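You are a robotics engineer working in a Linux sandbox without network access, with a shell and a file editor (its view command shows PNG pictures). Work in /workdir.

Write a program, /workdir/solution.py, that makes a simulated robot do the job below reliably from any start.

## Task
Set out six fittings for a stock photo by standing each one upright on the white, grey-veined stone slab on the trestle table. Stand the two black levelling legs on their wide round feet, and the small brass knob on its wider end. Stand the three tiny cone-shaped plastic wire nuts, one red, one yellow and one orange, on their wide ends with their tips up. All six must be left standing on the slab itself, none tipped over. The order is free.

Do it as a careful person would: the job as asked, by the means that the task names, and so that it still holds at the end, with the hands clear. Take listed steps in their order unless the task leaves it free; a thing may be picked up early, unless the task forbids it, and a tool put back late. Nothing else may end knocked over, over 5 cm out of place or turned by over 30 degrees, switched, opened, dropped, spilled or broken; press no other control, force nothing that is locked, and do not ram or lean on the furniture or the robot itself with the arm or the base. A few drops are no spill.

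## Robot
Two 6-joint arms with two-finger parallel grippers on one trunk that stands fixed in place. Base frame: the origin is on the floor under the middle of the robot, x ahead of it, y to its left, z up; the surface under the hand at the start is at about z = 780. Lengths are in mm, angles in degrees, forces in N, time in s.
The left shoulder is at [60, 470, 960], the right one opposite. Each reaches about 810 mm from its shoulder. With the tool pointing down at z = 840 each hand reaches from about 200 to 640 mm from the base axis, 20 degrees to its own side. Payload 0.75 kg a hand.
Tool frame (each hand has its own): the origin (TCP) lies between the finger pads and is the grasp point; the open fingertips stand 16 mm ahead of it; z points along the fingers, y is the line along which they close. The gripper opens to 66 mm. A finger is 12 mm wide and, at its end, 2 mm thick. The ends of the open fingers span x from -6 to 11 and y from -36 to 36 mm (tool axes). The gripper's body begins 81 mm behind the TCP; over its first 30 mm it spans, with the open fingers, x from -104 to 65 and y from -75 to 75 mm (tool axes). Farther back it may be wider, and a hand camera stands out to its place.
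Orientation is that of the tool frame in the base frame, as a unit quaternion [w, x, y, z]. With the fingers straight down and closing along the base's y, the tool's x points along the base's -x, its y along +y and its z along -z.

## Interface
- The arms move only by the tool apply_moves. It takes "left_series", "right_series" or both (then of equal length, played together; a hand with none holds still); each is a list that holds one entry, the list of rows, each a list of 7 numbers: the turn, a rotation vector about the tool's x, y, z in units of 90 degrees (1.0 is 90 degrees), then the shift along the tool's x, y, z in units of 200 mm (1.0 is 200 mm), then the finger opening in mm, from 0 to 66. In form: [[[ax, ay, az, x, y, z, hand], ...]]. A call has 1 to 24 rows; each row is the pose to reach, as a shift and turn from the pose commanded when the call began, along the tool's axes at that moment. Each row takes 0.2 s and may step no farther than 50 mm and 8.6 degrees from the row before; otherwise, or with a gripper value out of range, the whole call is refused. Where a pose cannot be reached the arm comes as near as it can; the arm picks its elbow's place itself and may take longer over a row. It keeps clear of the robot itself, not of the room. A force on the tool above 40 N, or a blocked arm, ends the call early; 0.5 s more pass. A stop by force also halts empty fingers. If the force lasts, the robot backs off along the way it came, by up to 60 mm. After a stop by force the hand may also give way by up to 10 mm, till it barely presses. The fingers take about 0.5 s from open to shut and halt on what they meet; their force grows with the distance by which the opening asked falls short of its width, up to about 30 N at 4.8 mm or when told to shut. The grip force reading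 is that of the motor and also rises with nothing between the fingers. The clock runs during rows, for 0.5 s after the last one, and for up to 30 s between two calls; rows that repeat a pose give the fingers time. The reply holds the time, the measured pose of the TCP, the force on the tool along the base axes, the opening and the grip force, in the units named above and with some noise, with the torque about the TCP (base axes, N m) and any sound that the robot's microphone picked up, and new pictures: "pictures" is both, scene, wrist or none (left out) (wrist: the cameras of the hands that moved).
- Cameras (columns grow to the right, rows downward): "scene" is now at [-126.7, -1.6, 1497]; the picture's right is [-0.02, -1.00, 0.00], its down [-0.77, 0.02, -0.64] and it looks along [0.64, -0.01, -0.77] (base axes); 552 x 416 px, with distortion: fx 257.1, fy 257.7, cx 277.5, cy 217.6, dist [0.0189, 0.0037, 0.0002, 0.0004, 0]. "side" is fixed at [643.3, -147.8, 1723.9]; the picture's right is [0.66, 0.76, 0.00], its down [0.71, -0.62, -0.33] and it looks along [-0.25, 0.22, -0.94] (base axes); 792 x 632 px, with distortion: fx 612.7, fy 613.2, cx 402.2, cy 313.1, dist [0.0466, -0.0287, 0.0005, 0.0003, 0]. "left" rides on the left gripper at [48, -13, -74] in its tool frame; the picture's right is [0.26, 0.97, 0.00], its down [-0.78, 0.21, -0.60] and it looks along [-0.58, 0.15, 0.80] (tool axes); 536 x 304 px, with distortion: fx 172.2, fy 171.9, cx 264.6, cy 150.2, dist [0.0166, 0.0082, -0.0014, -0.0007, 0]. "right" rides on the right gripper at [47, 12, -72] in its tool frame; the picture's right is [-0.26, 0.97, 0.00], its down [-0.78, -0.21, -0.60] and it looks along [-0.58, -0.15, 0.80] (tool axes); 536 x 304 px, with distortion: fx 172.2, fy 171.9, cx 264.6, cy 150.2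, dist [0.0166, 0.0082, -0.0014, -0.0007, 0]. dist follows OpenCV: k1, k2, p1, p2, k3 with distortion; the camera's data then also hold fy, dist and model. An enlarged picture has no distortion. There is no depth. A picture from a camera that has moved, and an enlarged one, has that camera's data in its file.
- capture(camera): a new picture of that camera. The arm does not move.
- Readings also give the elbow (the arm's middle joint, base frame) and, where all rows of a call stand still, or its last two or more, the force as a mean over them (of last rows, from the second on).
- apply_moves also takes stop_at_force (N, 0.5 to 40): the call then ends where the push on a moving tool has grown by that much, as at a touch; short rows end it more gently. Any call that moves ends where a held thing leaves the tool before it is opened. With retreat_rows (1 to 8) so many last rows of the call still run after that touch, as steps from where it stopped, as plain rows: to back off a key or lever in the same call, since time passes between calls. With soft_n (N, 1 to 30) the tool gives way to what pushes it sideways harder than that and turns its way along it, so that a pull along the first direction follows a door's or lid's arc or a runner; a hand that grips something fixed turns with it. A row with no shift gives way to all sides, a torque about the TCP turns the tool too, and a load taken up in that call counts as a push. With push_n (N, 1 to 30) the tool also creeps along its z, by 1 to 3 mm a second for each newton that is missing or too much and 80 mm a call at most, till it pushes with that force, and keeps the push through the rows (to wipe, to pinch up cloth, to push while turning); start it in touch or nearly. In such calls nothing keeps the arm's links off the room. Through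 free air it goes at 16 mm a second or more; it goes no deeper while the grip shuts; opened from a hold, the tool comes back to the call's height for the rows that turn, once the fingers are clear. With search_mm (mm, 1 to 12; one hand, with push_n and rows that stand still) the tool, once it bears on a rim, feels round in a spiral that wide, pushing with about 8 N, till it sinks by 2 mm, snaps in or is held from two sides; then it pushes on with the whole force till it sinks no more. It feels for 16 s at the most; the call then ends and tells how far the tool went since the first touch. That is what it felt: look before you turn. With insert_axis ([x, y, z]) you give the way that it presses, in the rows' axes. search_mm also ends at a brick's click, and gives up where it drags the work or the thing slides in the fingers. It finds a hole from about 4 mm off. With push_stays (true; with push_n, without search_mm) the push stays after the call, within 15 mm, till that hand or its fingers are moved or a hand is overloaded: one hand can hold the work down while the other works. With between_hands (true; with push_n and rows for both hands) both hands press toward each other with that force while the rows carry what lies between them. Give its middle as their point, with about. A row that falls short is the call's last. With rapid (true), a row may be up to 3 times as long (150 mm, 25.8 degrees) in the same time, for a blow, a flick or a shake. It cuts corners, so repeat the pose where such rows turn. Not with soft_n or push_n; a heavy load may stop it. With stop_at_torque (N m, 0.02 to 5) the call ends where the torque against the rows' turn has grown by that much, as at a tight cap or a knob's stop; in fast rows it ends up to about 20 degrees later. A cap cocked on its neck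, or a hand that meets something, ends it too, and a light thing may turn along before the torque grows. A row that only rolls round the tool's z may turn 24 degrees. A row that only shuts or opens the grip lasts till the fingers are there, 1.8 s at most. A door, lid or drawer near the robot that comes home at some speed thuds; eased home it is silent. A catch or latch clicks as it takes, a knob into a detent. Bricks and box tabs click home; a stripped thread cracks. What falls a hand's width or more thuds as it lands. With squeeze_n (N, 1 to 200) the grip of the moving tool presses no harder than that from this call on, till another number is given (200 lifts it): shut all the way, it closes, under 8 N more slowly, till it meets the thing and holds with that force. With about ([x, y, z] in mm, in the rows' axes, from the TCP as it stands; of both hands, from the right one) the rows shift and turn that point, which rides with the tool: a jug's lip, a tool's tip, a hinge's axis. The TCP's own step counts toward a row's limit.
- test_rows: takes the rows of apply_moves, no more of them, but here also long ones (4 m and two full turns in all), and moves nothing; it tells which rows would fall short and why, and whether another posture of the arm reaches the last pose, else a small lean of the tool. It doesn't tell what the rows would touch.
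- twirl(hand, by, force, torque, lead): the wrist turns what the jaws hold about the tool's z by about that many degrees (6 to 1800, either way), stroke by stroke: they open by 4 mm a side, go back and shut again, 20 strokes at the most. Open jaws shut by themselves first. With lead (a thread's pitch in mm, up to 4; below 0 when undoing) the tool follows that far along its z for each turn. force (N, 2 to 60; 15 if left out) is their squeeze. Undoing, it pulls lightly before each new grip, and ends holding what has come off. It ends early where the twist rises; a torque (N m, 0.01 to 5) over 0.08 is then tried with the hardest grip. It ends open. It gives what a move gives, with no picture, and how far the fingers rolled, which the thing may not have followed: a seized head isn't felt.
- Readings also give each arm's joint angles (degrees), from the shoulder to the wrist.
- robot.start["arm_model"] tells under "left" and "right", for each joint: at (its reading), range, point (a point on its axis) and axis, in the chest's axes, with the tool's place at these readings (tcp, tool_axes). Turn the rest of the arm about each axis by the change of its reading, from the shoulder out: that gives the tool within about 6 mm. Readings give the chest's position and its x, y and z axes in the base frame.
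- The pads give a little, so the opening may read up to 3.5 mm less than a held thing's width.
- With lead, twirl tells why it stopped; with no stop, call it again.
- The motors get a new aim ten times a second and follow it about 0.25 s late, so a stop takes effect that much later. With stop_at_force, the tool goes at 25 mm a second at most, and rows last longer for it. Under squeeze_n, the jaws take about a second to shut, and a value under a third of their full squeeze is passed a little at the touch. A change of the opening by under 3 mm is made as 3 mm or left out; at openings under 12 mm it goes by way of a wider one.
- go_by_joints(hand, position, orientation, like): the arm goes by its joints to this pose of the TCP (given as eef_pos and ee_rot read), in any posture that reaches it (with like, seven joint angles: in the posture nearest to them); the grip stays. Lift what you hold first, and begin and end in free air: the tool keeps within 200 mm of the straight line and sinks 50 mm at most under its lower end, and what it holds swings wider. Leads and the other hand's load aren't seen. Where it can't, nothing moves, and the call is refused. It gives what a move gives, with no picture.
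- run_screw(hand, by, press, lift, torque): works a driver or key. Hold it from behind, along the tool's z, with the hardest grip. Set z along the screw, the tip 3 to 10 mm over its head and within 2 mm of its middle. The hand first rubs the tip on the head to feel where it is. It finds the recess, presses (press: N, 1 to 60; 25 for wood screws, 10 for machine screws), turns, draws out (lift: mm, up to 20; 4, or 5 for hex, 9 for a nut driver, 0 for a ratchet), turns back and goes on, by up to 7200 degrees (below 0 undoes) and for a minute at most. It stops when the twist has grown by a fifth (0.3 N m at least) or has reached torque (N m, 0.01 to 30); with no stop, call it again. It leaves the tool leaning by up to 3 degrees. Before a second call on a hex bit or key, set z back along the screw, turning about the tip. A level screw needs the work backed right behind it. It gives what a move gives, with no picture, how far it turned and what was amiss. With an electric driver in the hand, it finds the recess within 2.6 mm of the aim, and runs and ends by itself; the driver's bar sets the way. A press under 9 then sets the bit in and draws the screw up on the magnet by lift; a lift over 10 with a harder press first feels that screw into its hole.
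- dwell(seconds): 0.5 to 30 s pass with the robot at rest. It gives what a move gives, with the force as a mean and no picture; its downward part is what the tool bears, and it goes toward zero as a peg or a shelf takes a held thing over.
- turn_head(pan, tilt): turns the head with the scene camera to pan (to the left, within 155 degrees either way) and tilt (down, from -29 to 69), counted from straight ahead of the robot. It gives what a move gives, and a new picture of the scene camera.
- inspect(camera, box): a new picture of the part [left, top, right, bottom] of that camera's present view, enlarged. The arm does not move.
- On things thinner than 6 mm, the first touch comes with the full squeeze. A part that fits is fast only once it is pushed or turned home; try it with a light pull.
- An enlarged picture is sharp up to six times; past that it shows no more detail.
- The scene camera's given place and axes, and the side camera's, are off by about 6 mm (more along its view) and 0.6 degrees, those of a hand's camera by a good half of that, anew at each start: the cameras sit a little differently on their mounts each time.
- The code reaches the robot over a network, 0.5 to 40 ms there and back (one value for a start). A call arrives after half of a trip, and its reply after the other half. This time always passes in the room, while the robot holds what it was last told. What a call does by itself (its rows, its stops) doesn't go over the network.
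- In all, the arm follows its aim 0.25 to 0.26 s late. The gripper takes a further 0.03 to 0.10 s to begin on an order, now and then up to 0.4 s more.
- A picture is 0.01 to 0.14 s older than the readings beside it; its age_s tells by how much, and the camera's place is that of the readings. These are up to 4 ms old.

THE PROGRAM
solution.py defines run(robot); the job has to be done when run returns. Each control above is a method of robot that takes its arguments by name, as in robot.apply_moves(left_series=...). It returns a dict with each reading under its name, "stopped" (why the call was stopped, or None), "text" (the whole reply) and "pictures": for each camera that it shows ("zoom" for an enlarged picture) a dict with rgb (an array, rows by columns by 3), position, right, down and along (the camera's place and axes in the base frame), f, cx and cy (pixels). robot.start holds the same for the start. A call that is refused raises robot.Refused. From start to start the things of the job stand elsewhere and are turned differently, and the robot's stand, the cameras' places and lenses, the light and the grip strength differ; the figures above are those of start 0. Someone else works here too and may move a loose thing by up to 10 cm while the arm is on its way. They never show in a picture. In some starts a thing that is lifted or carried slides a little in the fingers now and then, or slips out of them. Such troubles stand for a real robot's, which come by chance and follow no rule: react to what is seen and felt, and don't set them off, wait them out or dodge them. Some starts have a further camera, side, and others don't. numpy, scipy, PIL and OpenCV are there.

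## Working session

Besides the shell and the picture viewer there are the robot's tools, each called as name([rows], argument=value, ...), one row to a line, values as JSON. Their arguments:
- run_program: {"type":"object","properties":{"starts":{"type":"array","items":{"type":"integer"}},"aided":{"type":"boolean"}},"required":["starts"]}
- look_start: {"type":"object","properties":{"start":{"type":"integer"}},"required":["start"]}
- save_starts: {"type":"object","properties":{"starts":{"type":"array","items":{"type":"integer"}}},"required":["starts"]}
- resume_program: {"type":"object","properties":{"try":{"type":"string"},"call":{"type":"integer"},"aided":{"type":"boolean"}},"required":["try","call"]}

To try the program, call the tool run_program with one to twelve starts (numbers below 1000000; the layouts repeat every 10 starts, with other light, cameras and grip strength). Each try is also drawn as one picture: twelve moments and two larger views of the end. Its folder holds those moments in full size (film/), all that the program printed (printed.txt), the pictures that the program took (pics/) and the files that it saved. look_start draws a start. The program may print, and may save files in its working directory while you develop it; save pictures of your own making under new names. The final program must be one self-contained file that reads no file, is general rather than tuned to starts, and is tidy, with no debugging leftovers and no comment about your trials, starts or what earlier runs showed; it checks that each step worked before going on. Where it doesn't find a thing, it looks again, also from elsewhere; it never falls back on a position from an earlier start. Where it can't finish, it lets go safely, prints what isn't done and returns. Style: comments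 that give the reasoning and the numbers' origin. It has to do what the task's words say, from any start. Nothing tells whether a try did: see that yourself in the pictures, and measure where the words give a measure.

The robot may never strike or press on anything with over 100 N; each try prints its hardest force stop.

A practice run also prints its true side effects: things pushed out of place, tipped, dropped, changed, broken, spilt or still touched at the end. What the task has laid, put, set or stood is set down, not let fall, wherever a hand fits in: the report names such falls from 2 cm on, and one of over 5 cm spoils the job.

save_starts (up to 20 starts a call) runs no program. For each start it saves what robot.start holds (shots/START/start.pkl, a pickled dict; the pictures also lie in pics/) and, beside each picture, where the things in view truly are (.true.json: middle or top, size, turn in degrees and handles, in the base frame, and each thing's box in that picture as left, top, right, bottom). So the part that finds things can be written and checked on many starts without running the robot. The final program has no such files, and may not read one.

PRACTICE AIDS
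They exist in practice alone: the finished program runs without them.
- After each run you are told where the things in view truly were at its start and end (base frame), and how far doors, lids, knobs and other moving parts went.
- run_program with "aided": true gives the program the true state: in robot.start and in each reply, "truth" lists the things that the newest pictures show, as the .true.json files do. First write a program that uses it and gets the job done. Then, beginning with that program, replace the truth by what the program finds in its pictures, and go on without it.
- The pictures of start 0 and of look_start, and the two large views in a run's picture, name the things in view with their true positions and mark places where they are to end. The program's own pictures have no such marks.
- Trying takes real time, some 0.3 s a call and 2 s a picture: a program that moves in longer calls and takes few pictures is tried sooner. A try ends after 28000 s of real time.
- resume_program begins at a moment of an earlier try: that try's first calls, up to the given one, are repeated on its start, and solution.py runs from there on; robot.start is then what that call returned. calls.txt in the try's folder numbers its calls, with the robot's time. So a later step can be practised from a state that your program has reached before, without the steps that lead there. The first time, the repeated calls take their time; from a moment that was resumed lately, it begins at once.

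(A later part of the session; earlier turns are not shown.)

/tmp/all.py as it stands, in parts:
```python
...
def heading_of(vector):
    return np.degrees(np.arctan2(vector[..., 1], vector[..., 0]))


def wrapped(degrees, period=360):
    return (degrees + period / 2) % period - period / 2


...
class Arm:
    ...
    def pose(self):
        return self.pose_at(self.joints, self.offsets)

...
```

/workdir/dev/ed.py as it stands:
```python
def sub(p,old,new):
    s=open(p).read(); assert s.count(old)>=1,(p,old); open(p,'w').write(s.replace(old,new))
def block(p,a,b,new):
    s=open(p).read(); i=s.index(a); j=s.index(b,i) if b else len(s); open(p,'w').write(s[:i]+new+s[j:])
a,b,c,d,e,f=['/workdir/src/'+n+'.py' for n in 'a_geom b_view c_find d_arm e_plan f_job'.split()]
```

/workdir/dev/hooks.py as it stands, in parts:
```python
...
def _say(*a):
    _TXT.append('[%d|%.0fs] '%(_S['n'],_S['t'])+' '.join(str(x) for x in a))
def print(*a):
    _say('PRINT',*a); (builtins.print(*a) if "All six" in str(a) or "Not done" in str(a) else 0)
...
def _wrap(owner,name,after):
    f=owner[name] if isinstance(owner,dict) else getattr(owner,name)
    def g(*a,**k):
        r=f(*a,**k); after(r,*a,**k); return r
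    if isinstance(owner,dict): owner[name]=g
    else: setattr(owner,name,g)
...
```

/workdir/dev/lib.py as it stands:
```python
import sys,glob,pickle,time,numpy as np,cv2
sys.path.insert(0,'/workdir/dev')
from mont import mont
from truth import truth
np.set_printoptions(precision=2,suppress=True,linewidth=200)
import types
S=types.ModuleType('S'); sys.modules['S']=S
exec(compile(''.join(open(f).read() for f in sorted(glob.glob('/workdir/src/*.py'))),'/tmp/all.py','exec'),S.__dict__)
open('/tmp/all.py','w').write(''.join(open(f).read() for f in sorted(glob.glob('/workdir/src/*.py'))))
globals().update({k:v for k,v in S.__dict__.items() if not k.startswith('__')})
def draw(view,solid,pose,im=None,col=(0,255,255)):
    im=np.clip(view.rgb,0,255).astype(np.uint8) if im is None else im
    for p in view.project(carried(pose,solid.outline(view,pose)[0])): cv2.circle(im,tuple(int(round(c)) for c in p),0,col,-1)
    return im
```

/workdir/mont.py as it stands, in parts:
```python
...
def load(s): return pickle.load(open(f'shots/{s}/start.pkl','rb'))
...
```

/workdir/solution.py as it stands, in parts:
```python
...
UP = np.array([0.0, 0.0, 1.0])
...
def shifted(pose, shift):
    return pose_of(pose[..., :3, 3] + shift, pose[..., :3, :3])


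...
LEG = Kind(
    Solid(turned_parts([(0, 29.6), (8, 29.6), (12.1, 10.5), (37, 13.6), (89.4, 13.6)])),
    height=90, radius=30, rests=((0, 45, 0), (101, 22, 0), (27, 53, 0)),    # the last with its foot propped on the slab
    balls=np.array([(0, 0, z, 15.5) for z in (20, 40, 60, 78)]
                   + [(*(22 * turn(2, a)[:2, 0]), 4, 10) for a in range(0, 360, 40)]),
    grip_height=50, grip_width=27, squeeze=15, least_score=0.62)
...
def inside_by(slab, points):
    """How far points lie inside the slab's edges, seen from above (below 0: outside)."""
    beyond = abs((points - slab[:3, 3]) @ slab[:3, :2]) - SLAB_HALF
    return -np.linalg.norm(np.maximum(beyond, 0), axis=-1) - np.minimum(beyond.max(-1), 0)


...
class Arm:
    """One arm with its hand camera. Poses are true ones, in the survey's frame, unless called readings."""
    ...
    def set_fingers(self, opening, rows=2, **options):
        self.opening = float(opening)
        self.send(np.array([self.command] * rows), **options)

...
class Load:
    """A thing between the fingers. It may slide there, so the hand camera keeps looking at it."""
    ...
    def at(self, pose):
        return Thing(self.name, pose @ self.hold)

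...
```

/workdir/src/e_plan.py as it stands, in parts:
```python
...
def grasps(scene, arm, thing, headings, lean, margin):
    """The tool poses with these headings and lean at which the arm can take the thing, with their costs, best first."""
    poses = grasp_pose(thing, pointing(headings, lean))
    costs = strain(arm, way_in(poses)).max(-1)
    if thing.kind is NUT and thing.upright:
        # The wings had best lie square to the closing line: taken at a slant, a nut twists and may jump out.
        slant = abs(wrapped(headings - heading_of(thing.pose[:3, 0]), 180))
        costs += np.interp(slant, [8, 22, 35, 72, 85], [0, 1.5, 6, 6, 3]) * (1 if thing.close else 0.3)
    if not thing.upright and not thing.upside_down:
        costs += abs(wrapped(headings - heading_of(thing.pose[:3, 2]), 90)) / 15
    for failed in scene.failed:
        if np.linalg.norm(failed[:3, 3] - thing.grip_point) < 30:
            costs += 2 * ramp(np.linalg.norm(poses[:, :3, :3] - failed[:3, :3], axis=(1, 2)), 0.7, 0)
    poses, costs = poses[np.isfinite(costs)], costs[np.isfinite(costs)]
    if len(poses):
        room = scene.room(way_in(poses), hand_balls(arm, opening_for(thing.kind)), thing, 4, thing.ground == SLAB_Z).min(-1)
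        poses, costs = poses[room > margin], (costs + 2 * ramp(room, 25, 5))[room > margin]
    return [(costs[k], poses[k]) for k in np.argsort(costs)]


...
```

run_program(starts=[103,107,108], aided=true)

```text
start 103: the program ran to its end; ended at 1336 s after 1187 calls; force stops 1, the hardest at 40 N; side effects: none; picture: runs/027_start103/film.png
truly, at the start (base frame, mm): levelling leg middle [434.0, 77.0, 825.0], turned 59.0 degrees; quartz sample slab middle [663.0, 97.0, 790.0], turned 92.0 degrees; levelling leg middle [419.0, 275.0, 825.0], turned 160.0 degrees; brass cabinet knob middle [563.0, -219.0, 794.0], turned 3.0 degrees; red wire nut middle [325.0, 38.0, 792.0], turned -16.0 degrees; yellow wire nut middle [438.0, -120.0, 792.0], turned 13.0 degrees; orange wire nut middle [324.0, -103.0, 792.0], turned -116.0 degrees
truly, at the end (base frame, mm): levelling leg middle [434.0, 77.0, 825.0], turned 59.0 degrees; quartz sample slab middle [663.0, 97.0, 790.0], turned 92.0 degrees; levelling leg middle [419.0, 275.0, 825.0], turned 160.0 degrees; brass cabinet knob middle [563.0, -219.0, 794.0], turned 3.0 degrees; red wire nut middle [325.0, 38.0, 792.0], turned -16.0 degrees; yellow wire nut middle [428.0, -134.0, 792.0], turned 53.0 degrees; orange wire nut middle [324.0, -103.0, 792.0], turned -116.0 degrees; magazine slide middle [390.0, 569.0, 816.0], slid to 0.0 (shut 0.0, open 125.0); strip of brads middle [419.0, 570.0, 810.0], turned 90.0 degrees; magazine catch middle [324.0, 581.0, 816.0], turned to -0.0 degrees (shut 0.0, open 90.0); air hose coupler middle [348.0, 700.0, 854.0], turned -90.0 degrees; air coupler lock sleeve middle [348.0, 700.0, 853.0], turned to 0.0 degrees (shut 0.0, open 60.0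); nailer magazine middle [410.0, 569.0, 795.0], slid to -0.0 (shut 0.0, open 0.0); nailer trigger middle [466.0, 660.0, 809.0], slid to -0.0 (shut 0.0, open 6.0); brad nailer middle [439.0, 638.0, 808.0], turned -90.0 degrees
truly, parts that move: magazine slide slides from 0 (shut) to 125 (open) mm: 0 at the start, 0 to 0 on the way, 0 at the end; magazine catch turns from 0 (shut) to 90 (open) degrees: -0 at the start, -0 to -0 on the way, -0 at the end; air coupler lock sleeve turns from 0 (shut) to 60 (open) degrees: 0 at the start, 0 to 0 on the way, 0 at the end; nailer magazine slides from 0 (shut) to 0 (open) mm: -0 at the start, -0 to -0 on the way, -0 at the end; nailer trigger slides from 0 (shut) to 6 (open) mm: -0 at the start, -0 to -0 on the way, -0 at the end; safety nose slides from 0 (shut) to 6 (open) mm: -0 at the start, -0 to -0 on the way, -0 at the end

start 107: the program ran to its end; ended at 1308 s after 1104 calls; force stops 0; side effects: none; picture: runs/027_start107/film.png
truly, at the start (base frame, mm): levelling leg middle [372.0, 230.0, 825.0], turned 49.0 degrees; quartz sample slab middle [588.0, 97.0, 790.0], turned 85.0 degrees; levelling leg middle [438.0, 455.0, 825.0], turned 107.0 degrees; brass cabinet knob middle [554.0, -188.0, 794.0], turned 157.0 degrees; red wire nut middle [422.0, 120.0, 792.0], turned 16.0 degrees; yellow wire nut middle [449.0, -143.0, 792.0], turned 28.0 degrees; orange wire nut middle [324.0, 71.0, 792.0], turned -176.0 degrees; spare strip of brads middle [652.0, 400.0, 782.0], turned -180.0 degrees; safety nose middle [519.0, 536.0, 810.0], slid to -0.0 (shut 0.0, open 6.0); magazine slide middle [390.0, 569.0, 816.0], slid to 0.0 (shut 0.0, open 125.0); strip of brads middle [419.0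, 570.0, 810.0], turned 90.0 degrees; nailer magazine middle [410.0, 569.0, 795.0], slid to -0.0 (shut 0.0, open 0.0); magazine catch middle [324.0, 581.0, 816.0], turned to -0.0 degrees (shut 0.0, open 90.0)
truly, at the end (base frame, mm): levelling leg middle [372.0, 230.0, 825.0], turned 49.0 degrees; quartz sample slab middle [588.0, 97.0, 790.0], turned 85.0 degrees; levelling leg middle [438.0, 455.0, 825.0], turned 107.0 degrees; brass cabinet knob middle [554.0, -188.0, 794.0], turned 157.0 degrees; red wire nut middle [426.0, 111.0, 792.0], turned 11.0 degrees; yellow wire nut middle [445.0, -142.0, 792.0], turned 48.0 degrees; orange wire nut middle [345.0, 51.0, 792.0], turned 81.0 degrees; spare strip of brads middle [652.0, 400.0, 782.0], turned -180.0 degrees
truly, parts that move: safety nose slides from 0 (shut) to 6 (open) mm: -0 at the start, -0 to -0 on the way, -0 at the end; magazine slide slides from 0 (shut) to 125 (open) mm: 0 at the start, 0 to 0 on the way, 0 at the end; nailer magazine slides from 0 (shut) to 0 (open) mm: -0 at the start, -0 to -0 on the way, -0 at the end; magazine catch turns from 0 (shut) to 90 (open) degrees: -0 at the start, -0 to -0 on the way, -0 at the end; air coupler lock sleeve turns from 0 (shut) to 60 (open) degrees: 0 at the start, 0 to 0 on the way, 0 at the end; nailer trigger slides from 0 (shut) to 6 (open) mm: -0 at the start, -0 to -0 on the way, -0 at the end; orbit sander battery latch turns from 0 (shut) to 22 (open) degrees: 0 at the start, 0 to 0 on the way, 0 at the end

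start 108: the program ran to its end; ended at 1410 s after 1264 calls; force stops 0; side effects: none; picture: runs/027_start108/film.png
truly, at the start (base frame, mm): levelling leg middle [366.0, 64.0, 825.0], turned 76.0 degrees; quartz sample slab middle [661.0, -86.0, 790.0], turned 84.0 degrees; levelling leg middle [476.0, 187.0, 825.0], turned -98.0 degrees; brass cabinet knob middle [536.0, -375.0, 794.0], turned -108.0 degrees; red wire nut middle [469.0, -261.0, 792.0], turned 137.0 degrees; yellow wire nut middle [490.0, -359.0, 792.0], turned 148.0 degrees; orange wire nut middle [345.0, -185.0, 792.0], turned 163.0 degrees; magazine slide middle [390.0, 419.0, 816.0], slid to 0.0 (shut 0.0, open 125.0); safety nose middle [519.0, 386.0, 810.0], slid to -0.0 (shut 0.0, open 6.0); strip of brads middle [419.0, 420.0, 810.0], turned 90.0 degrees; magazine catch middle [324.0, 431.0, 816.0], turned to -0.0 degrees (shut 0.0, open 90.0); nailer magazine middle [410.0, 419.0, 795.0], slid to -0.0 (shut 0.0, open 0.0); spare strip of brads middle [700.0, 163.0, 782.0], turned -180.0 degrees
truly, at the end (base frame, mm): levelling leg middle [366.0, 64.0, 825.0], turned 76.0 degrees; quartz sample slab middle [661.0, -86.0, 790.0], turned 84.0 degrees; levelling leg middle [476.0, 187.0, 825.0], turned -98.0 degrees; brass cabinet knob middle [536.0, -375.0, 794.0], turned -108.0 degrees; red wire nut middle [415.0, -312.0, 792.0], turned 50.0 degrees; yellow wire nut middle [490.0, -359.0, 792.0], turned 148.0 degrees; orange wire nut middle [329.0, -186.0, 792.0], turned 173.0 degrees; air hose coupler middle [348.0, 550.0, 854.0], turned -90.0 degrees; air coupler lock sleeve middle [348.0, 550.0, 853.0], turned to 0.0 degrees (shut 0.0, open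 60.0); nailer trigger middle [466.0, 510.0, 809.0], slid to -0.0 (shut 0.0, open 6.0); brad nailer middle [439.0, 488.0, 808.0], turned -90.0 degrees; magazine slide middle [390.0, 419.0, 816.0], slid to 0.0 (shut 0.0, open 125.0); strip of brads middle [419.0, 420.0, 810.0], turned 90.0 degrees; magazine catch middle [324.0, 431.0, 816.0], turned to -0.0 degrees (shut 0.0, open 90.0); nailer magazine middle [410.0, 419.0, 795.0], slid to -0.0 (shut 0.0, open 0.0); safety nose middle [519.0, 386.0, 810.0], slid to -0.0 (shut 0.0, open 6.0)
truly, parts that move: magazine slide slides from 0 (shut) to 125 (open) mm: 0 at the start, 0 to 0 on the way, 0 at the end; safety nose slides from 0 (shut) to 6 (open) mm: -0 at the start, -0 to -0 on the way, -0 at the end; magazine catch turns from 0 (shut) to 90 (open) degrees: -0 at the start, -0 to -0 on the way, -0 at the end; nailer magazine slides from 0 (shut) to 0 (open) mm: -0 at the start, -0 to -0 on the way, -0 at the end; air coupler lock sleeve turns from 0 (shut) to 60 (open) degrees: 0 at the start, 0 to 0 on the way, 0 at the end; nailer trigger slides from 0 (shut) to 6 (open) mm: -0 at the start, -0 to -0 on the way, -0 at the end
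```

```bash
cd /workdir && for d in runs/027*; do grep -E "TRIAL|AFTER" $d/log.txt | cut -d' ' -f2- | paste - - | sed "s/^/${d: -3} /"; done | sort -k4 -n | sed 's/TRIAL //; s/AFTER //' | cut -c1-100; grep -B6 -A3 "STOPPED.*force" runs/027_start103/log.txt | cut -c1-220
```

```text
103 slant 21 lean 31 w 11.7 ok tilt 1	moved 5 tilt 0
103 slant 26 lean 31 w 11.9 ok tilt 3	moved 4 tilt 1
107 slant 26 lean 16 w 11.3 ok tilt 3	moved 3 tilt 1
107 slant 26 lean 24 w 11.3 ok tilt 2	moved 2 tilt 1
103 slant 27 lean 16 w 11.0 ok tilt 2	moved 3 tilt 0
103 slant 27 lean 16 w 11.0 ok tilt 2	moved 3 tilt 1
103 slant 27 lean 16 w 11.4 ok tilt 1	moved 4 tilt 1
103 slant 27 lean 31 w 11.9 ok tilt 1	moved 4 tilt 0
103 slant 27 lean 38 w 11.7 ok tilt 7	moved 6 tilt 1
108 slant 27 lean 16 w 11.2 ok tilt 1	moved 1 tilt 0
108 slant 27 lean 31 w 11.9 ok tilt 3	moved 2 tilt 0
103 slant 28 lean 31 w 11.7 ok tilt 3	moved 5 tilt 0
103 slant 28 lean 38 w 11.9 ok tilt 1	moved 7 tilt 1
107 slant 28 lean 24 w 11.1 ok tilt 2	moved 1 tilt 0
108 slant 28 lean 38 w 12.2 ok tilt 2	moved 1 tilt 1
108 slant 29 lean 24 w 11.6 ok tilt 2	moved 1 tilt 0
108 slant 33 lean 31 w 11.9 ok tilt 2	moved 2 tilt 0
108 slant 33 lean 38 w 0.0 FAIL e held thing left the tool; th	moved 15 tilt 0
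103 slant 34 lean 24 w 11.0 ok tilt 0	moved 4 tilt 1
103 slant 34 lean 24 w 11.2 ok tilt 1	moved 3 tilt 0
103 slant 34 lean 31 w 11.9 ok tilt 1	moved 2 tilt 0
107 slant 34 lean 16 w 10.9 ok tilt 2	moved 3 tilt 1
107 slant 34 lean 38 w 11.6 ok tilt 0	moved 5 tilt 1
107 slant 34 lean 38 w 11.9 ok tilt 1	moved 2 tilt 1
108 slant 34 lean 16 w 11.9 ok tilt 4	moved 4 tilt 1
108 slant 34 lean 31 w 11.6 ok tilt 4	moved 2 tilt 1
108 slant 34 lean 38 w 11.9 ok tilt 1	moved 4 tilt 0
103 slant 40 lean 24 w 0.0 FAIL e held thing left the tool; th	moved 4 tilt 1
103 slant 40 lean 24 w 11.2 ok tilt 1	moved 3 tilt 0
103 slant 40 lean 38 w 0.0 FAIL 	moved 13 tilt 1
107 slant 40 lean 31 w 0.0 FAIL e held thing left the tool; th	moved 2 tilt 1
107 slant 40 lean 31 w 11.6 ok tilt 11	moved 11 tilt 0
107 slant 40 lean 31 w 11.8 ok tilt 2	moved 1 tilt 0
108 slant 40 lean 16 w 18.4 ok tilt 1	moved 5 tilt 1
108 slant 40 lean 31 w 12.2 ok tilt 2	moved 6 tilt 1
108 slant 40 lean 31 w 12.2 ok tilt 3	moved 2 tilt 1
108 slant 40 lean 38 w 0.0 FAIL e held thing left the tool; th	moved 14 tilt 0
103 slant 41 lean 38 w 0.0 FAIL e held thing left the tool; th	moved 14 tilt 0
107 slant 41 lean 24 w 10.3 ok tilt 0	moved 3 tilt 1
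108 slant 41 lean 16 w 18.4 ok tilt 2	moved 5 tilt 1
108 slant 41 lean 16 w 18.4 ok tilt 3	moved 5 tilt 1
108 slant 41 lean 31 w 0.0 FAIL e held thing left the tool; th	moved 2 tilt 1
108 slant 41 lean 31 w 12.2 ok tilt 2	moved 2 tilt 1
108 slant 42 lean 31 w 18.7 ok tilt 0	moved 2 tilt 0
107 slant 47 lean 38 w 0.0 FAIL e held thing left the tool; th	moved 13 tilt 0
103 slant 48 lean 31 w 18.3 ok tilt 1	moved 3 tilt 1
107 slant 48 lean 38 w 0.0 FAIL 	moved 15 tilt 0
108 slant 48 lean 16 w 18.4 ok tilt 0	moved 1 tilt 0
108 slant 48 lean 16 w 19.0 ok tilt 3	moved 6 tilt 1
108 slant 48 lean 31 w 18.7 ok tilt 2	moved 4 tilt 0
103 slant 49 lean 16 w 18.7 ok tilt 1	moved 3 tilt 0
103 slant 49 lean 24 w 18.0 ok tilt 2	moved 1 tilt 0
103 slant 49 lean 31 w 18.5 ok tilt 1	moved 1 tilt 0
103 slant 49 lean 31 w 18.5 ok tilt 1	moved 6 tilt 0
107 slant 49 lean 31 w 18.1 ok tilt 1	moved 2 tilt 0
107 slant 49 lean 31 w 18.1 ok tilt 4	moved 4 tilt 0
107 slant 49 lean 38 w 18.4 ok tilt 1	moved 3 tilt 1
108 slant 49 lean 24 w 18.7 ok tilt 1	moved 4 tilt 0
107 slant 50 lean 31 w 17.8 ok tilt 1	moved 3 tilt 0
108 slant 51 lean 24 w 19.0 ok tilt 3	moved 1 tilt 1
108 slant 56 lean 38 w 19.0 ok tilt 1	moved 4 tilt 1
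107 slant 57 lean 16 w 18.9 ok tilt 0	moved 1 tilt 1
108 slant 57 lean 24 w 18.7 ok tilt 3	moved 4 tilt 1
108 slant 57 lean 24 w 19.7 ok tilt 3	moved 5 tilt 1
108 slant 57 lean 31 w 18.7 ok tilt 1	moved 1 tilt 0
103 slant 58 lean 16 w 17.8 ok tilt 0	moved 4 tilt 1
103 slant 58 lean 24 w 18.5 ok tilt 1	moved 4 tilt 1
107 slant 58 lean 24 w 18.4 ok tilt 1	moved 2 tilt 0
107 slant 60 lean 16 w 18.5 ok tilt 1	moved 1 tilt 1
103 slant 66 lean 16 w 15.4 ok tilt 3	moved 1 tilt 1
103 slant 67 lean 38 w 14.5 FAIL e held thing left the tool; th	moved 9 tilt 1
103 slant 67 lean 38 w 14.5 FAIL e held thing left the tool; th	moved 9 tilt 1
107 slant 67 lean 38 w 0.0 FAIL e held thing left the tool; th	moved 35 tilt 0
108 slant 67 lean 16 w 15.3 ok tilt 1	moved 4 tilt 1
103 slant 68 lean 16 w 15.4 ok tilt 1	moved 3 tilt 0
107 slant 68 lean 16 w 16.1 ok tilt 2	moved 2 tilt 0
107 slant 68 lean 24 w 15.8 ok tilt 1	moved 3 tilt 0
107 slant 68 lean 24 w 16.6 ok tilt 3	moved 1 tilt 0
107 slant 68 lean 38 w 15.5 FAIL e held thing left the tool; th	moved 8 tilt 0
107 slant 68 lean 38 w 17.1 FAIL e held thing left the tool; th	moved 8 tilt 1
108 slant 68 lean 38 w 17.0 FAIL e held thing left the tool; th	moved 16 tilt 1
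107 slant 69 lean 31 w 16.5 ok tilt 2	moved 4 tilt 0
103 slant 70 lean 16 w 15.6 ok tilt 2	moved 2 tilt 0
107 slant 79 lean 16 w 15.4 ok tilt 1	moved 1 tilt 0
108 slant 79 lean 24 w 16.3 ok tilt 2	moved 2 tilt 0
108 slant 79 lean 38 w 16.7 ok tilt 2	moved 3 tilt 1
103 slant 80 lean 24 w 0.0 FAIL 	moved 14 tilt 1
107 slant 80 lean 16 w 14.7 FAIL e held thing left the tool; th	moved 4 tilt 0
107 slant 80 lean 24 w 15.4 FAIL e held thing left the tool; th	moved 2 tilt 1
108 slant 80 lean 24 w 16.0 ok tilt 1	moved 5 tilt 0
103 slant 81 lean 24 w 15.8 ok tilt 1	moved 4 tilt 0
108 slant 81 lean 24 w 16.0 ok tilt 4	moved 7 tilt 0
103 slant 82 lean 16 w 15.4 FAIL s are from after the stop); th	moved 5 tilt 1
107 slant 89 lean 31 w 0.0 FAIL 	moved 15 tilt 0
108 slant 89 lean 31 w 15.3 ok tilt 1	moved 5 tilt 1
103 slant 90 lean 24 w 15.6 FAIL e held thing left the tool; th	moved 11 tilt 0
103 slant 90 lean 31 w 15.8 ok tilt 1	moved 3 tilt 1
103 slant 90 lean 31 w 16.3 ok tilt 1	moved 7 tilt 0
103 slant 90 lean 38 w 15.0 FAIL e held thing left the tool; th	moved 8 tilt 0
103 slant 90 lean 38 w 16.5 ok tilt 2	moved 1 tilt 1
107 slant 90 lean 16 w 14.7 FAIL e held thing left the tool; th	moved 8 tilt 1
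107 slant 90 lean 16 w 15.9 FAIL e held thing left the tool; th	moved 6 tilt 0
107 slant 90 lean 31 w 0.0 FAIL 	moved 14 tilt 1
107 slant 90 lean 31 w 14.5 FAIL e held thing left the tool; th	moved 9 tilt 1
107 slant 90 lean 31 w 15.9 FAIL e held thing left the tool; th	moved 12 tilt 0
107 slant 90 lean 38 w 0.0 FAIL 	moved 13 tilt 0
108 slant 90 lean 16 w 15.3 FAIL e held thing left the tool; th	moved 1 tilt 1
108 slant 90 lean 24 w 15.6 ok tilt 3	moved 5 tilt 0
[976|1100s] AFTER moved 13 tilt 1
[978|1102s]   again yel raw [2.9, -0.1, -0.2] [2.9, -0.4, -0.3] 0.98 tilt 0.8 head 66 TRUE [427.0, -164.0, 792.0] yaw 38.0 tilt 0 z [780.0, 804.0]
[980|1105s]   follow [-0.4, 1.8, -0.7] 0.99 miss [-1.6, 1.7, 50.8] z 780.3 wing 7
[982|1107s]   follow [-0.4, 0.4, -0.5] 0.98 miss [-0.0, -0.2, 16.3] z 779.8 wing 7
[984|1109s]   follow [-0.2, 0.4, -0.3] 0.96 miss [-0.8, 1.2, 0.2] z 779.4 wing 8
[985|1112s]   fingers 0 -> 15.4 7.8
[986|1113s] STOPPED stopped in row 5 (right hand): the force on the tool passed its limit at 40 N (the readings are from after the stop); the commanded pose is now the measured one
[988|1116s]   fingers 38 -> 38.1 0.1
[989|1120s] TRIAL slant 82 lean 16 w 15.4 FAIL s are from after the stop); th
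[990|1120s]   again yel raw [0.9, 5.6, 0.3] [0.8, 5.3, 0.3] 0.99 tilt 0.6 head 63 TRUE [428.0, -158.0, 792.0] yaw 32.0 tilt 0 z [780.0, 804.0]
```

```bash
cd /workdir && PYTHONPATH=dev python3 - <<'EOF'
from ed import *
sub(e,'''        # The wings had best lie square to the closing line: taken at a slant, a nut twists and may jump out.
        slant = abs(wrapped(headings - heading_of(thing.pose[:3, 0]), 180))
        costs += np.interp(slant, [8, 22, 35, 72, 85], [0, 1.5, 6, 6, 3]) * (1 if thing.close else 0.3)
''','''        # Up to a slant of 30 degrees the wings pass the fingertips, and from 50 to 60 they sit on their faces.
        # Caught by a corner or by their tips they twist the nut out, the more so the more the fingers lean.
        slant = abs(wrapped(headings - heading_of(thing.pose[:3, 0]), 180))
        risk = np.interp(slant, [8, 30, 38, 45, 50, 62, 78], [0, 1.2, 5, 5, 2.5, 2.5, 7]) * (2 if lean > 35 else 1)
        costs += risk * (1 if thing.close else 0.3)    # the head camera shows the wings only roughly
''')
EOF
cd dev; python3 - <<'EOF'
from t_lying import *
L=[e for e in pickle.load(open('/workdir/runs/027_start103/log.pkl','rb')) if e['k']=='call' and 981<=e['n']<=988]
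for e in L: r=e['rep']; print(e['n'],e['f'],r['right_eef_pos'],r['right_contact_force'],r['right_joint angles'])
print(L[-3]['rep']['text'][:700])
print(np.array(L[-3]['kw']['right_series'][0]).round(3))
EOF
```

```text
981 apply_moves [430.7, -171.4, 818.4] [-10.2, -5.9, -2.9] [31.7, 35.2, 0.0, 87.4, 20.0, 59.6, -99.6]
983 apply_moves [429.9, -167.1, 802.4] [5.7, 4.0, -2.9] [32.2, 37.0, 0.0, 87.6, 20.4, 57.3, -99.9]
985 apply_moves [430.0, -167.1, 802.8] [3.5, 2.3, 0.8] [32.2, 37.0, 0.0, 87.6, 20.4, 57.3, -99.9]
986 apply_moves [432.5, -166.5, 823.0] [0.0, 0.1, 1.1] [32.3, 35.1, 0.0, 86.4, 19.4, 59.9, -98.6]
987 go_by_joints [432.4, -166.6, 823.1] [-8.2, -4.8, -2.5] [32.3, 35.2, 0.0, 86.4, 19.4, 60.0, -98.6]
988 apply_moves [432.5, -165.8, 823.1] [-1.7, -2.1, 1.1] [32.3, 35.2, 0.0, 86.3, 19.7, 60.0, -98.8]
t: 1113.4
left_eef_pos: [417.1, 532.9, 1115.8]
left_ee_rot: [0.223, -0.086, 0.971, 0.019]
left_contact_force: [-0.4, 0.1, 0.7]
left_torque: [0.0, -0.01, 0.01]
left_gripper_width: 66.0
left_gripper_force: 0.1
left_joint angles: [-10.0, -15.5, 0.0, 99.7, 0.0, 70.0, 0.0]
left_elbow: [37.1, 466.0, 1265.1]
right_eef_pos: [432.5, -166.5, 823.0]
right_ee_rot: [-0.069, 0.86, -0.489, -0.129]
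right_contact_force: [0.0, 0.1, 1.1]
right_torque: [0.08, -0.01, -0.07]
right_gripper_width: 0.0
right_gripper_force: 22.3
right_joint angles: [32.3, 35.1, 0.0, 86.4, 19.4, 59.9, -98.6]
right_elbow: [247.1, -352.0, 1171.1]
right joints allow a turn about the tool's z of: [270.0, -70.0]
chest position: [0.0, -0.0,
[[ 0.01  0.   -0.01 -0.02 -0.03 -0.09  0.  ]
 [ 0.01  0.   -0.01 -0.03 -0.03 -0.11  0.  ]
 [ 0.01  0.   -0.01 -0.04 -0.03 -0.14  0.  ]
 [ 0.01  0.   -0.01 -0.05 -0.02 -0.16  0.  ]
 [ 0.01  0.   -0.01 -0.06 -0.02 -0.19  0.  ]
 [ 0.01  0.   -0.01 -0.06 -0.02 -0.21  0.  ]
 [ 0.01  0.   -0.01 -0.07 -0.02 -0.24  0.  ]
 [ 0.01  0.   -0.01 -0.07 -0.02 -0.24  0.  ]
 [ 0.    0.   -0.   -0.05 -0.   -0.18  0.  ]]
```

```bash
cd /workdir && cat > dev/slide.py <<'EOF'

# ======== development: let legs slide at the worst moments ========
_Z=dict(n=0,slab=None)
_wrap(Head,'survey',lambda sc,*a:_Z.update(slab=sc.slab))
_gl2=Arm.glide
_carry=Load.carry
def _c(load,way):
    _Z['load']=load
    try: return _carry(load,way)
    finally: _Z['load']=None
Load.carry=_c
def _g2(arm,*goals,**k):
    L=_Z.get('load')
    if L is not None and L.kind is LEG and len(goals)==2 and _Z['n']<3 and not getattr(L,'slid',False) and L.at(arm.pose).upright:
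        a,b=(inside_by(_Z['slab'],L.at(p).pose[:3,3]) for p in (arm.pose,goals[1]))
        if (_Z['n']%2==0 and a<-32 and b>-25) or (_Z['n']%2==1 and a>0):
            _Z['n']+=1; L.slid=True; _say('PRINT injected slide at %.0f -> %.0f'%(a,b))
            if a<0: _gl2(arm,shifted(arm.pose,-10*UP))
            arm.set_fingers(arm.width+5); arm.set_fingers(0,rows=6,squeeze_n=15)
            if a<0: _gl2(arm,shifted(arm.pose,10*UP))
    return _gl2(arm,*goals,**k)
Arm.glide=_g2
EOF
cat src/*.py dev/hooks.py dev/slide.py > solution.py; python3 -c "import solution"
```

```text
(no output)
```

run_program(starts=[100,103,104,107], aided=true)

```text
start 100: the program ran to its end; ended at 354 s after 341 calls; force stops 0; side effects: none; picture: runs/028_start100/film.png
truly, at the start (base frame, mm): levelling leg middle [432.0, 266.0, 825.0], turned 84.0 degrees; quartz sample slab middle [613.0, 82.0, 790.0], turned -83.0 degrees; levelling leg middle [638.0, 380.0, 825.0], turned -98.0 degrees; brass cabinet knob middle [525.0, -192.0, 794.0], turned -102.0 degrees; red wire nut middle [463.0, 133.0, 792.0], turned 146.0 degrees; yellow wire nut middle [435.0, 20.0, 792.0], turned -162.0 degrees; orange wire nut middle [427.0, -58.0, 792.0], turned 23.0 degrees
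truly, at the end (base frame, mm): levelling leg middle [576.0, 31.0, 845.0], turned 162.0 degrees; quartz sample slab middle [613.0, 82.0, 790.0], turned -83.0 degrees; levelling leg middle [628.0, 206.0, 845.0], turned -131.0 degrees; brass cabinet knob middle [571.0, -64.0, 814.0], turned -105.0 degrees; red wire nut middle [540.0, 157.0, 812.0], turned 146.0 degrees; yellow wire nut middle [534.0, 218.0, 812.0], turned 153.0 degrees; orange wire nut middle [594.0, 117.0, 812.0], turned 26.0 degrees; magazine slide middle [390.0, 569.0, 816.0], slid to 0.0 (shut 0.0, open 125.0); magazine catch middle [324.0, 581.0, 816.0], turned to -0.0 degrees (shut 0.0, open 90.0); air hose coupler middle [348.0, 700.0, 854.0], turned -90.0 degrees; air coupler lock sleeve middle [348.0, 700.0, 853.0], turned to 0.0 degrees (shut 0.0, open 60.0); safety nose middle [519.0, 536.0, 810.0], slid to -0.0 (shut 0.0, open 6.0); nailer magazine middle [409.0, 569.0, 795.0], slid to -0.0 (shut 0.0, open 0.0); nailer trigger middle [466.0, 660.0, 809.0], slid to -0.0 (shut 0.0, open 6.0); brad nailer middle [439.0, 638.0, 808.0], turned -90.0 degrees
truly, parts that move: magazine slide slides from 0 (shut) to 125 (open) mm: 0 at the start, 0 to 0 on the way, 0 at the end; magazine catch turns from 0 (shut) to 90 (open) degrees: -0 at the start, -0 to -0 on the way, -0 at the end; safety nose slides from 0 (shut) to 6 (open) mm: -0 at the start, -0 to -0 on the way, -0 at the end; air coupler lock sleeve turns from 0 (shut) to 60 (open) degrees: 0 at the start, 0 to 0 on the way, 0 at the end; nailer magazine slides from 0 (shut) to 0 (open) mm: -0 at the start, -0 to -0 on the way, -0 at the end; nailer trigger slides from 0 (shut) to 6 (open) mm: -0 at the start, -0 to -0 on the way,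 -0 at the end; orbit sander battery latch turns from 0 (shut) to 22 (open) degrees: 0 at the start, 0 to 0 on the way, 0 at the end; orbit sander switch turns from -25 (shut) to 25 (open) degrees: -25 at the start, -25 to -25 on the way, -25 at the end
All six fittings stand on the slab.

start 103: the program ran to its end; ended at 386 s after 366 calls; force stops 0; side effects: none; picture: runs/028_start103/film.png
truly, at the start (base frame, mm): levelling leg middle [434.0, 77.0, 825.0], turned 59.0 degrees; quartz sample slab middle [663.0, 97.0, 790.0], turned 92.0 degrees; levelling leg middle [419.0, 275.0, 825.0], turned 160.0 degrees; brass cabinet knob middle [563.0, -219.0, 794.0], turned 3.0 degrees; red wire nut middle [325.0, 38.0, 792.0], turned -16.0 degrees; yellow wire nut middle [438.0, -120.0, 792.0], turned 13.0 degrees; orange wire nut middle [324.0, -103.0, 792.0], turned -116.0 degrees
truly, at the end (base frame, mm): levelling leg middle [666.0, 201.0, 845.0], turned 72.0 degrees; quartz sample slab middle [663.0, 97.0, 790.0], turned 92.0 degrees; levelling leg middle [629.0, 97.0, 845.0], turned 88.0 degrees; brass cabinet knob middle [612.0, -45.0, 814.0], turned 85.0 degrees; red wire nut middle [596.0, 237.0, 812.0], turned -3.0 degrees; yellow wire nut middle [590.0, 24.0, 812.0], turned 51.0 degrees; orange wire nut middle [598.0, 147.0, 812.0], turned -34.0 degrees; magazine slide middle [390.0, 569.0, 816.0], slid to 0.0 (shut 0.0, open 125.0); strip of brads middle [419.0, 570.0, 810.0], turned 90.0 degrees; magazine catch middle [324.0, 581.0, 816.0], turned to -0.0 degrees (shut 0.0, open 90.0); air hose coupler middle [348.0, 700.0, 854.0], turned -90.0 degrees; air coupler lock sleeve middle [348.0, 700.0, 853.0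], turned to 0.0 degrees (shut 0.0, open 60.0); nailer magazine middle [410.0, 569.0, 795.0], slid to -0.0 (shut 0.0, open 0.0); nailer trigger middle [466.0, 660.0, 809.0], slid to -0.0 (shut 0.0, open 6.0); brad nailer middle [439.0, 638.0, 808.0], turned -90.0 degrees
truly, parts that move: magazine slide slides from 0 (shut) to 125 (open) mm: 0 at the start, 0 to 0 on the way, 0 at the end; magazine catch turns from 0 (shut) to 90 (open) degrees: -0 at the start, -0 to -0 on the way, -0 at the end; air coupler lock sleeve turns from 0 (shut) to 60 (open) degrees: 0 at the start, 0 to 0 on the way, 0 at the end; nailer magazine slides from 0 (shut) to 0 (open) mm: -0 at the start, -0 to -0 on the way, -0 at the end; nailer trigger slides from 0 (shut) to 6 (open) mm: -0 at the start, -0 to -0 on the way, -0 at the end; safety nose slides from 0 (shut) to 6 (open) mm: -0 at the start, -0 to -0 on the way, -0 at the end; orbit sander battery latch turns from 0 (shut) to 22 (open) degrees: 0 at the start, 0 to 0 on the way, 0 at the end; orbit sander switch turns from -25 (shut) to 25 (open) degrees: -25 at the start, -25 to -25 on the way, -25 at the end
All six fittings stand on the slab.

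start 104: the program ran to its end; ended at 603 s after 571 calls; force stops 1, the hardest at 40 N; side effects: none; picture: runs/028_start104/film.png
truly, at the start (base frame, mm): levelling leg middle [419.0, 132.0, 825.0], turned -33.0 degrees; quartz sample slab middle [659.0, 84.0, 790.0], turned -93.0 degrees; levelling leg middle [504.0, 330.0, 825.0], turned 114.0 degrees; brass cabinet knob middle [589.0, -171.0, 794.0], turned 78.0 degrees; red wire nut middle [488.0, 143.0, 792.0], turned -61.0 degrees; yellow wire nut middle [386.0, -124.0, 792.0], turned -54.0 degrees; orange wire nut middle [409.0, -17.0, 792.0], turned -171.0 degrees
truly, at the end (base frame, mm): levelling leg middle [685.0, -63.0, 845.0], turned 156.0 degrees; quartz sample slab middle [659.0, 84.0, 790.0], turned -93.0 degrees; levelling leg middle [624.0, 211.0, 845.0], turned 94.0 degrees; brass cabinet knob middle [593.0, -53.0, 814.0], turned 87.0 degrees; red wire nut middle [657.0, 77.0, 812.0], turned -38.0 degrees; yellow wire nut middle [595.0, 49.0, 812.0], turned -33.0 degrees; orange wire nut middle [614.0, 123.0, 812.0], turned 169.0 degrees; magazine slide middle [440.0, 619.0, 816.0], slid to 0.0 (shut 0.0, open 125.0); magazine catch middle [374.0, 631.0, 816.0], turned to -0.0 degrees (shut 0.0, open 90.0); strip of brads middle [469.0, 620.0, 810.0], turned 90.0 degrees; nailer magazine middle [460.0, 619.0, 795.0], slid to -0.0 (shut 0.0, open 0.0); air hose coupler middle [398.0, 750.0, 854.0], turned -90.0 degrees; air coupler lock sleeve middle [398.0, 750.0, 853.0], turned to 0.0 degrees (shut 0.0, open 60.0); safety nose middle [569.0, 586.0, 810.0], slid to -0.0 (shut 0.0, open 6.0); nailer trigger middle [516.0, 710.0, 809.0], slid to -0.0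 (shut 0.0, open 6.0); brad nailer middle [489.0, 688.0, 808.0], turned -90.0 degrees
truly, parts that move: magazine slide slides from 0 (shut) to 125 (open) mm: 0 at the start, 0 to 0 on the way, 0 at the end; magazine catch turns from 0 (shut) to 90 (open) degrees: -0 at the start, -0 to -0 on the way, -0 at the end; nailer magazine slides from 0 (shut) to 0 (open) mm: -0 at the start, -0 to -0 on the way, -0 at the end; air coupler lock sleeve turns from 0 (shut) to 60 (open) degrees: 0 at the start, 0 to 0 on the way, 0 at the end; safety nose slides from 0 (shut) to 6 (open) mm: -0 at the start, -0 to -0 on the way, -0 at the end; nailer trigger slides from 0 (shut) to 6 (open) mm: -0 at the start, -0 to -0 on the way, -0 at the end; orbit sander battery latch turns from 0 (shut) to 22 (open) degrees: 0 at the start, 0 to 0 on the way, 0 at the end; orbit sander switch turns from -25 (shut) to 25 (open) degrees: -25 at the start, -25 to -25 on the way, -25 at the end
All six fittings stand on the slab.

start 107: the program ran to its end; ended at 328 s after 319 calls; force stops 0; side effects: none; picture: runs/028_start107/film.png
truly, at the start (base frame, mm): levelling leg middle [372.0, 230.0, 825.0], turned 49.0 degrees; quartz sample slab middle [588.0, 97.0, 790.0], turned 85.0 degrees; levelling leg middle [438.0, 455.0, 825.0], turned 107.0 degrees; brass cabinet knob middle [554.0, -188.0, 794.0], turned 157.0 degrees; red wire nut middle [422.0, 120.0, 792.0], turned 16.0 degrees; yellow wire nut middle [449.0, -143.0, 792.0], turned 28.0 degrees; orange wire nut middle [324.0, 71.0, 792.0], turned -176.0 degrees; spare strip of brads middle [652.0, 400.0, 782.0], turned -180.0 degrees; safety nose middle [519.0, 536.0, 810.0], slid to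 -0.0 (shut 0.0, open 6.0); magazine slide middle [390.0, 569.0, 816.0], slid to 0.0 (shut 0.0, open 125.0); strip of brads middle [419.0, 570.0, 810.0], turned 90.0 degrees; nailer magazine middle [410.0, 569.0, 795.0], slid to -0.0 (shut 0.0, open 0.0); magazine catch middle [324.0, 581.0, 816.0], turned to -0.0 degrees (shut 0.0, open 90.0)
truly, at the end (base frame, mm): levelling leg middle [536.0, 22.0, 845.0], turned -46.0 degrees; quartz sample slab middle [588.0, 97.0, 790.0], turned 85.0 degrees; levelling leg middle [563.0, 130.0, 845.0], turned 77.0 degrees; brass cabinet knob middle [599.0, -45.0, 814.0], turned -120.0 degrees; red wire nut middle [645.0, 220.0, 812.0], turned -22.0 degrees; yellow wire nut middle [513.0, -43.0, 812.0], turned 42.0 degrees; orange wire nut middle [552.0, 227.0, 812.0], turned 154.0 degrees; magazine slide middle [390.0, 569.0, 816.0], slid to 0.0 (shut 0.0, open 125.0); strip of brads middle [419.0, 570.0, 810.0], turned 90.0 degrees; magazine catch middle [324.0, 581.0, 816.0], turned to -0.0 degrees (shut 0.0, open 90.0); air hose coupler middle [348.0, 700.0, 854.0], turned -90.0 degrees; air coupler lock sleeve middle [348.0, 700.0, 853.0], turned to 0.0 degrees (shut 0.0, open 60.0); nailer magazine middle [410.0, 569.0, 795.0], slid to -0.0 (shut 0.0, open 0.0); safety nose middle [519.0, 536.0, 810.0], slid to -0.0 (shut 0.0, open 6.0); nailer trigger middle [466.0, 660.0, 809.0], slid to -0.0 (shut 0.0, open 6.0); brad nailer middle [439.0, 638.0, 808.0], turned -90.0 degrees
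truly, parts that move: safety nose slides from 0 (shut) to 6 (open) mm: -0 at the start, -0 to -0 on the way, -0 at the end; magazine slide slides from 0 (shut) to 125 (open) mm: 0 at the start, 0 to 0 on the way, 0 at the end; nailer magazine slides from 0 (shut) to 0 (open) mm: -0 at the start, -0 to -0 on the way, -0 at the end; magazine catch turns from 0 (shut) to 90 (open) degrees: -0 at the start, -0 to -0 on the way, -0 at the end; air coupler lock sleeve turns from 0 (shut) to 60 (open) degrees: 0 at the start, 0 to 0 on the way, 0 at the end; nailer trigger slides from 0 (shut) to 6 (open) mm: -0 at the start, -0 to -0 on the way, -0 at the end; orbit sander battery latch turns from 0 (shut) to 22 (open) degrees: 0 at the start, 0 to 0 on the way, 0 at the end; orbit sander switch turns from -25 (shut) to 25 (open) degrees: -25 at the start, -25 to -25 on the way, -25 at the end
All six fittings stand on the slab.
```

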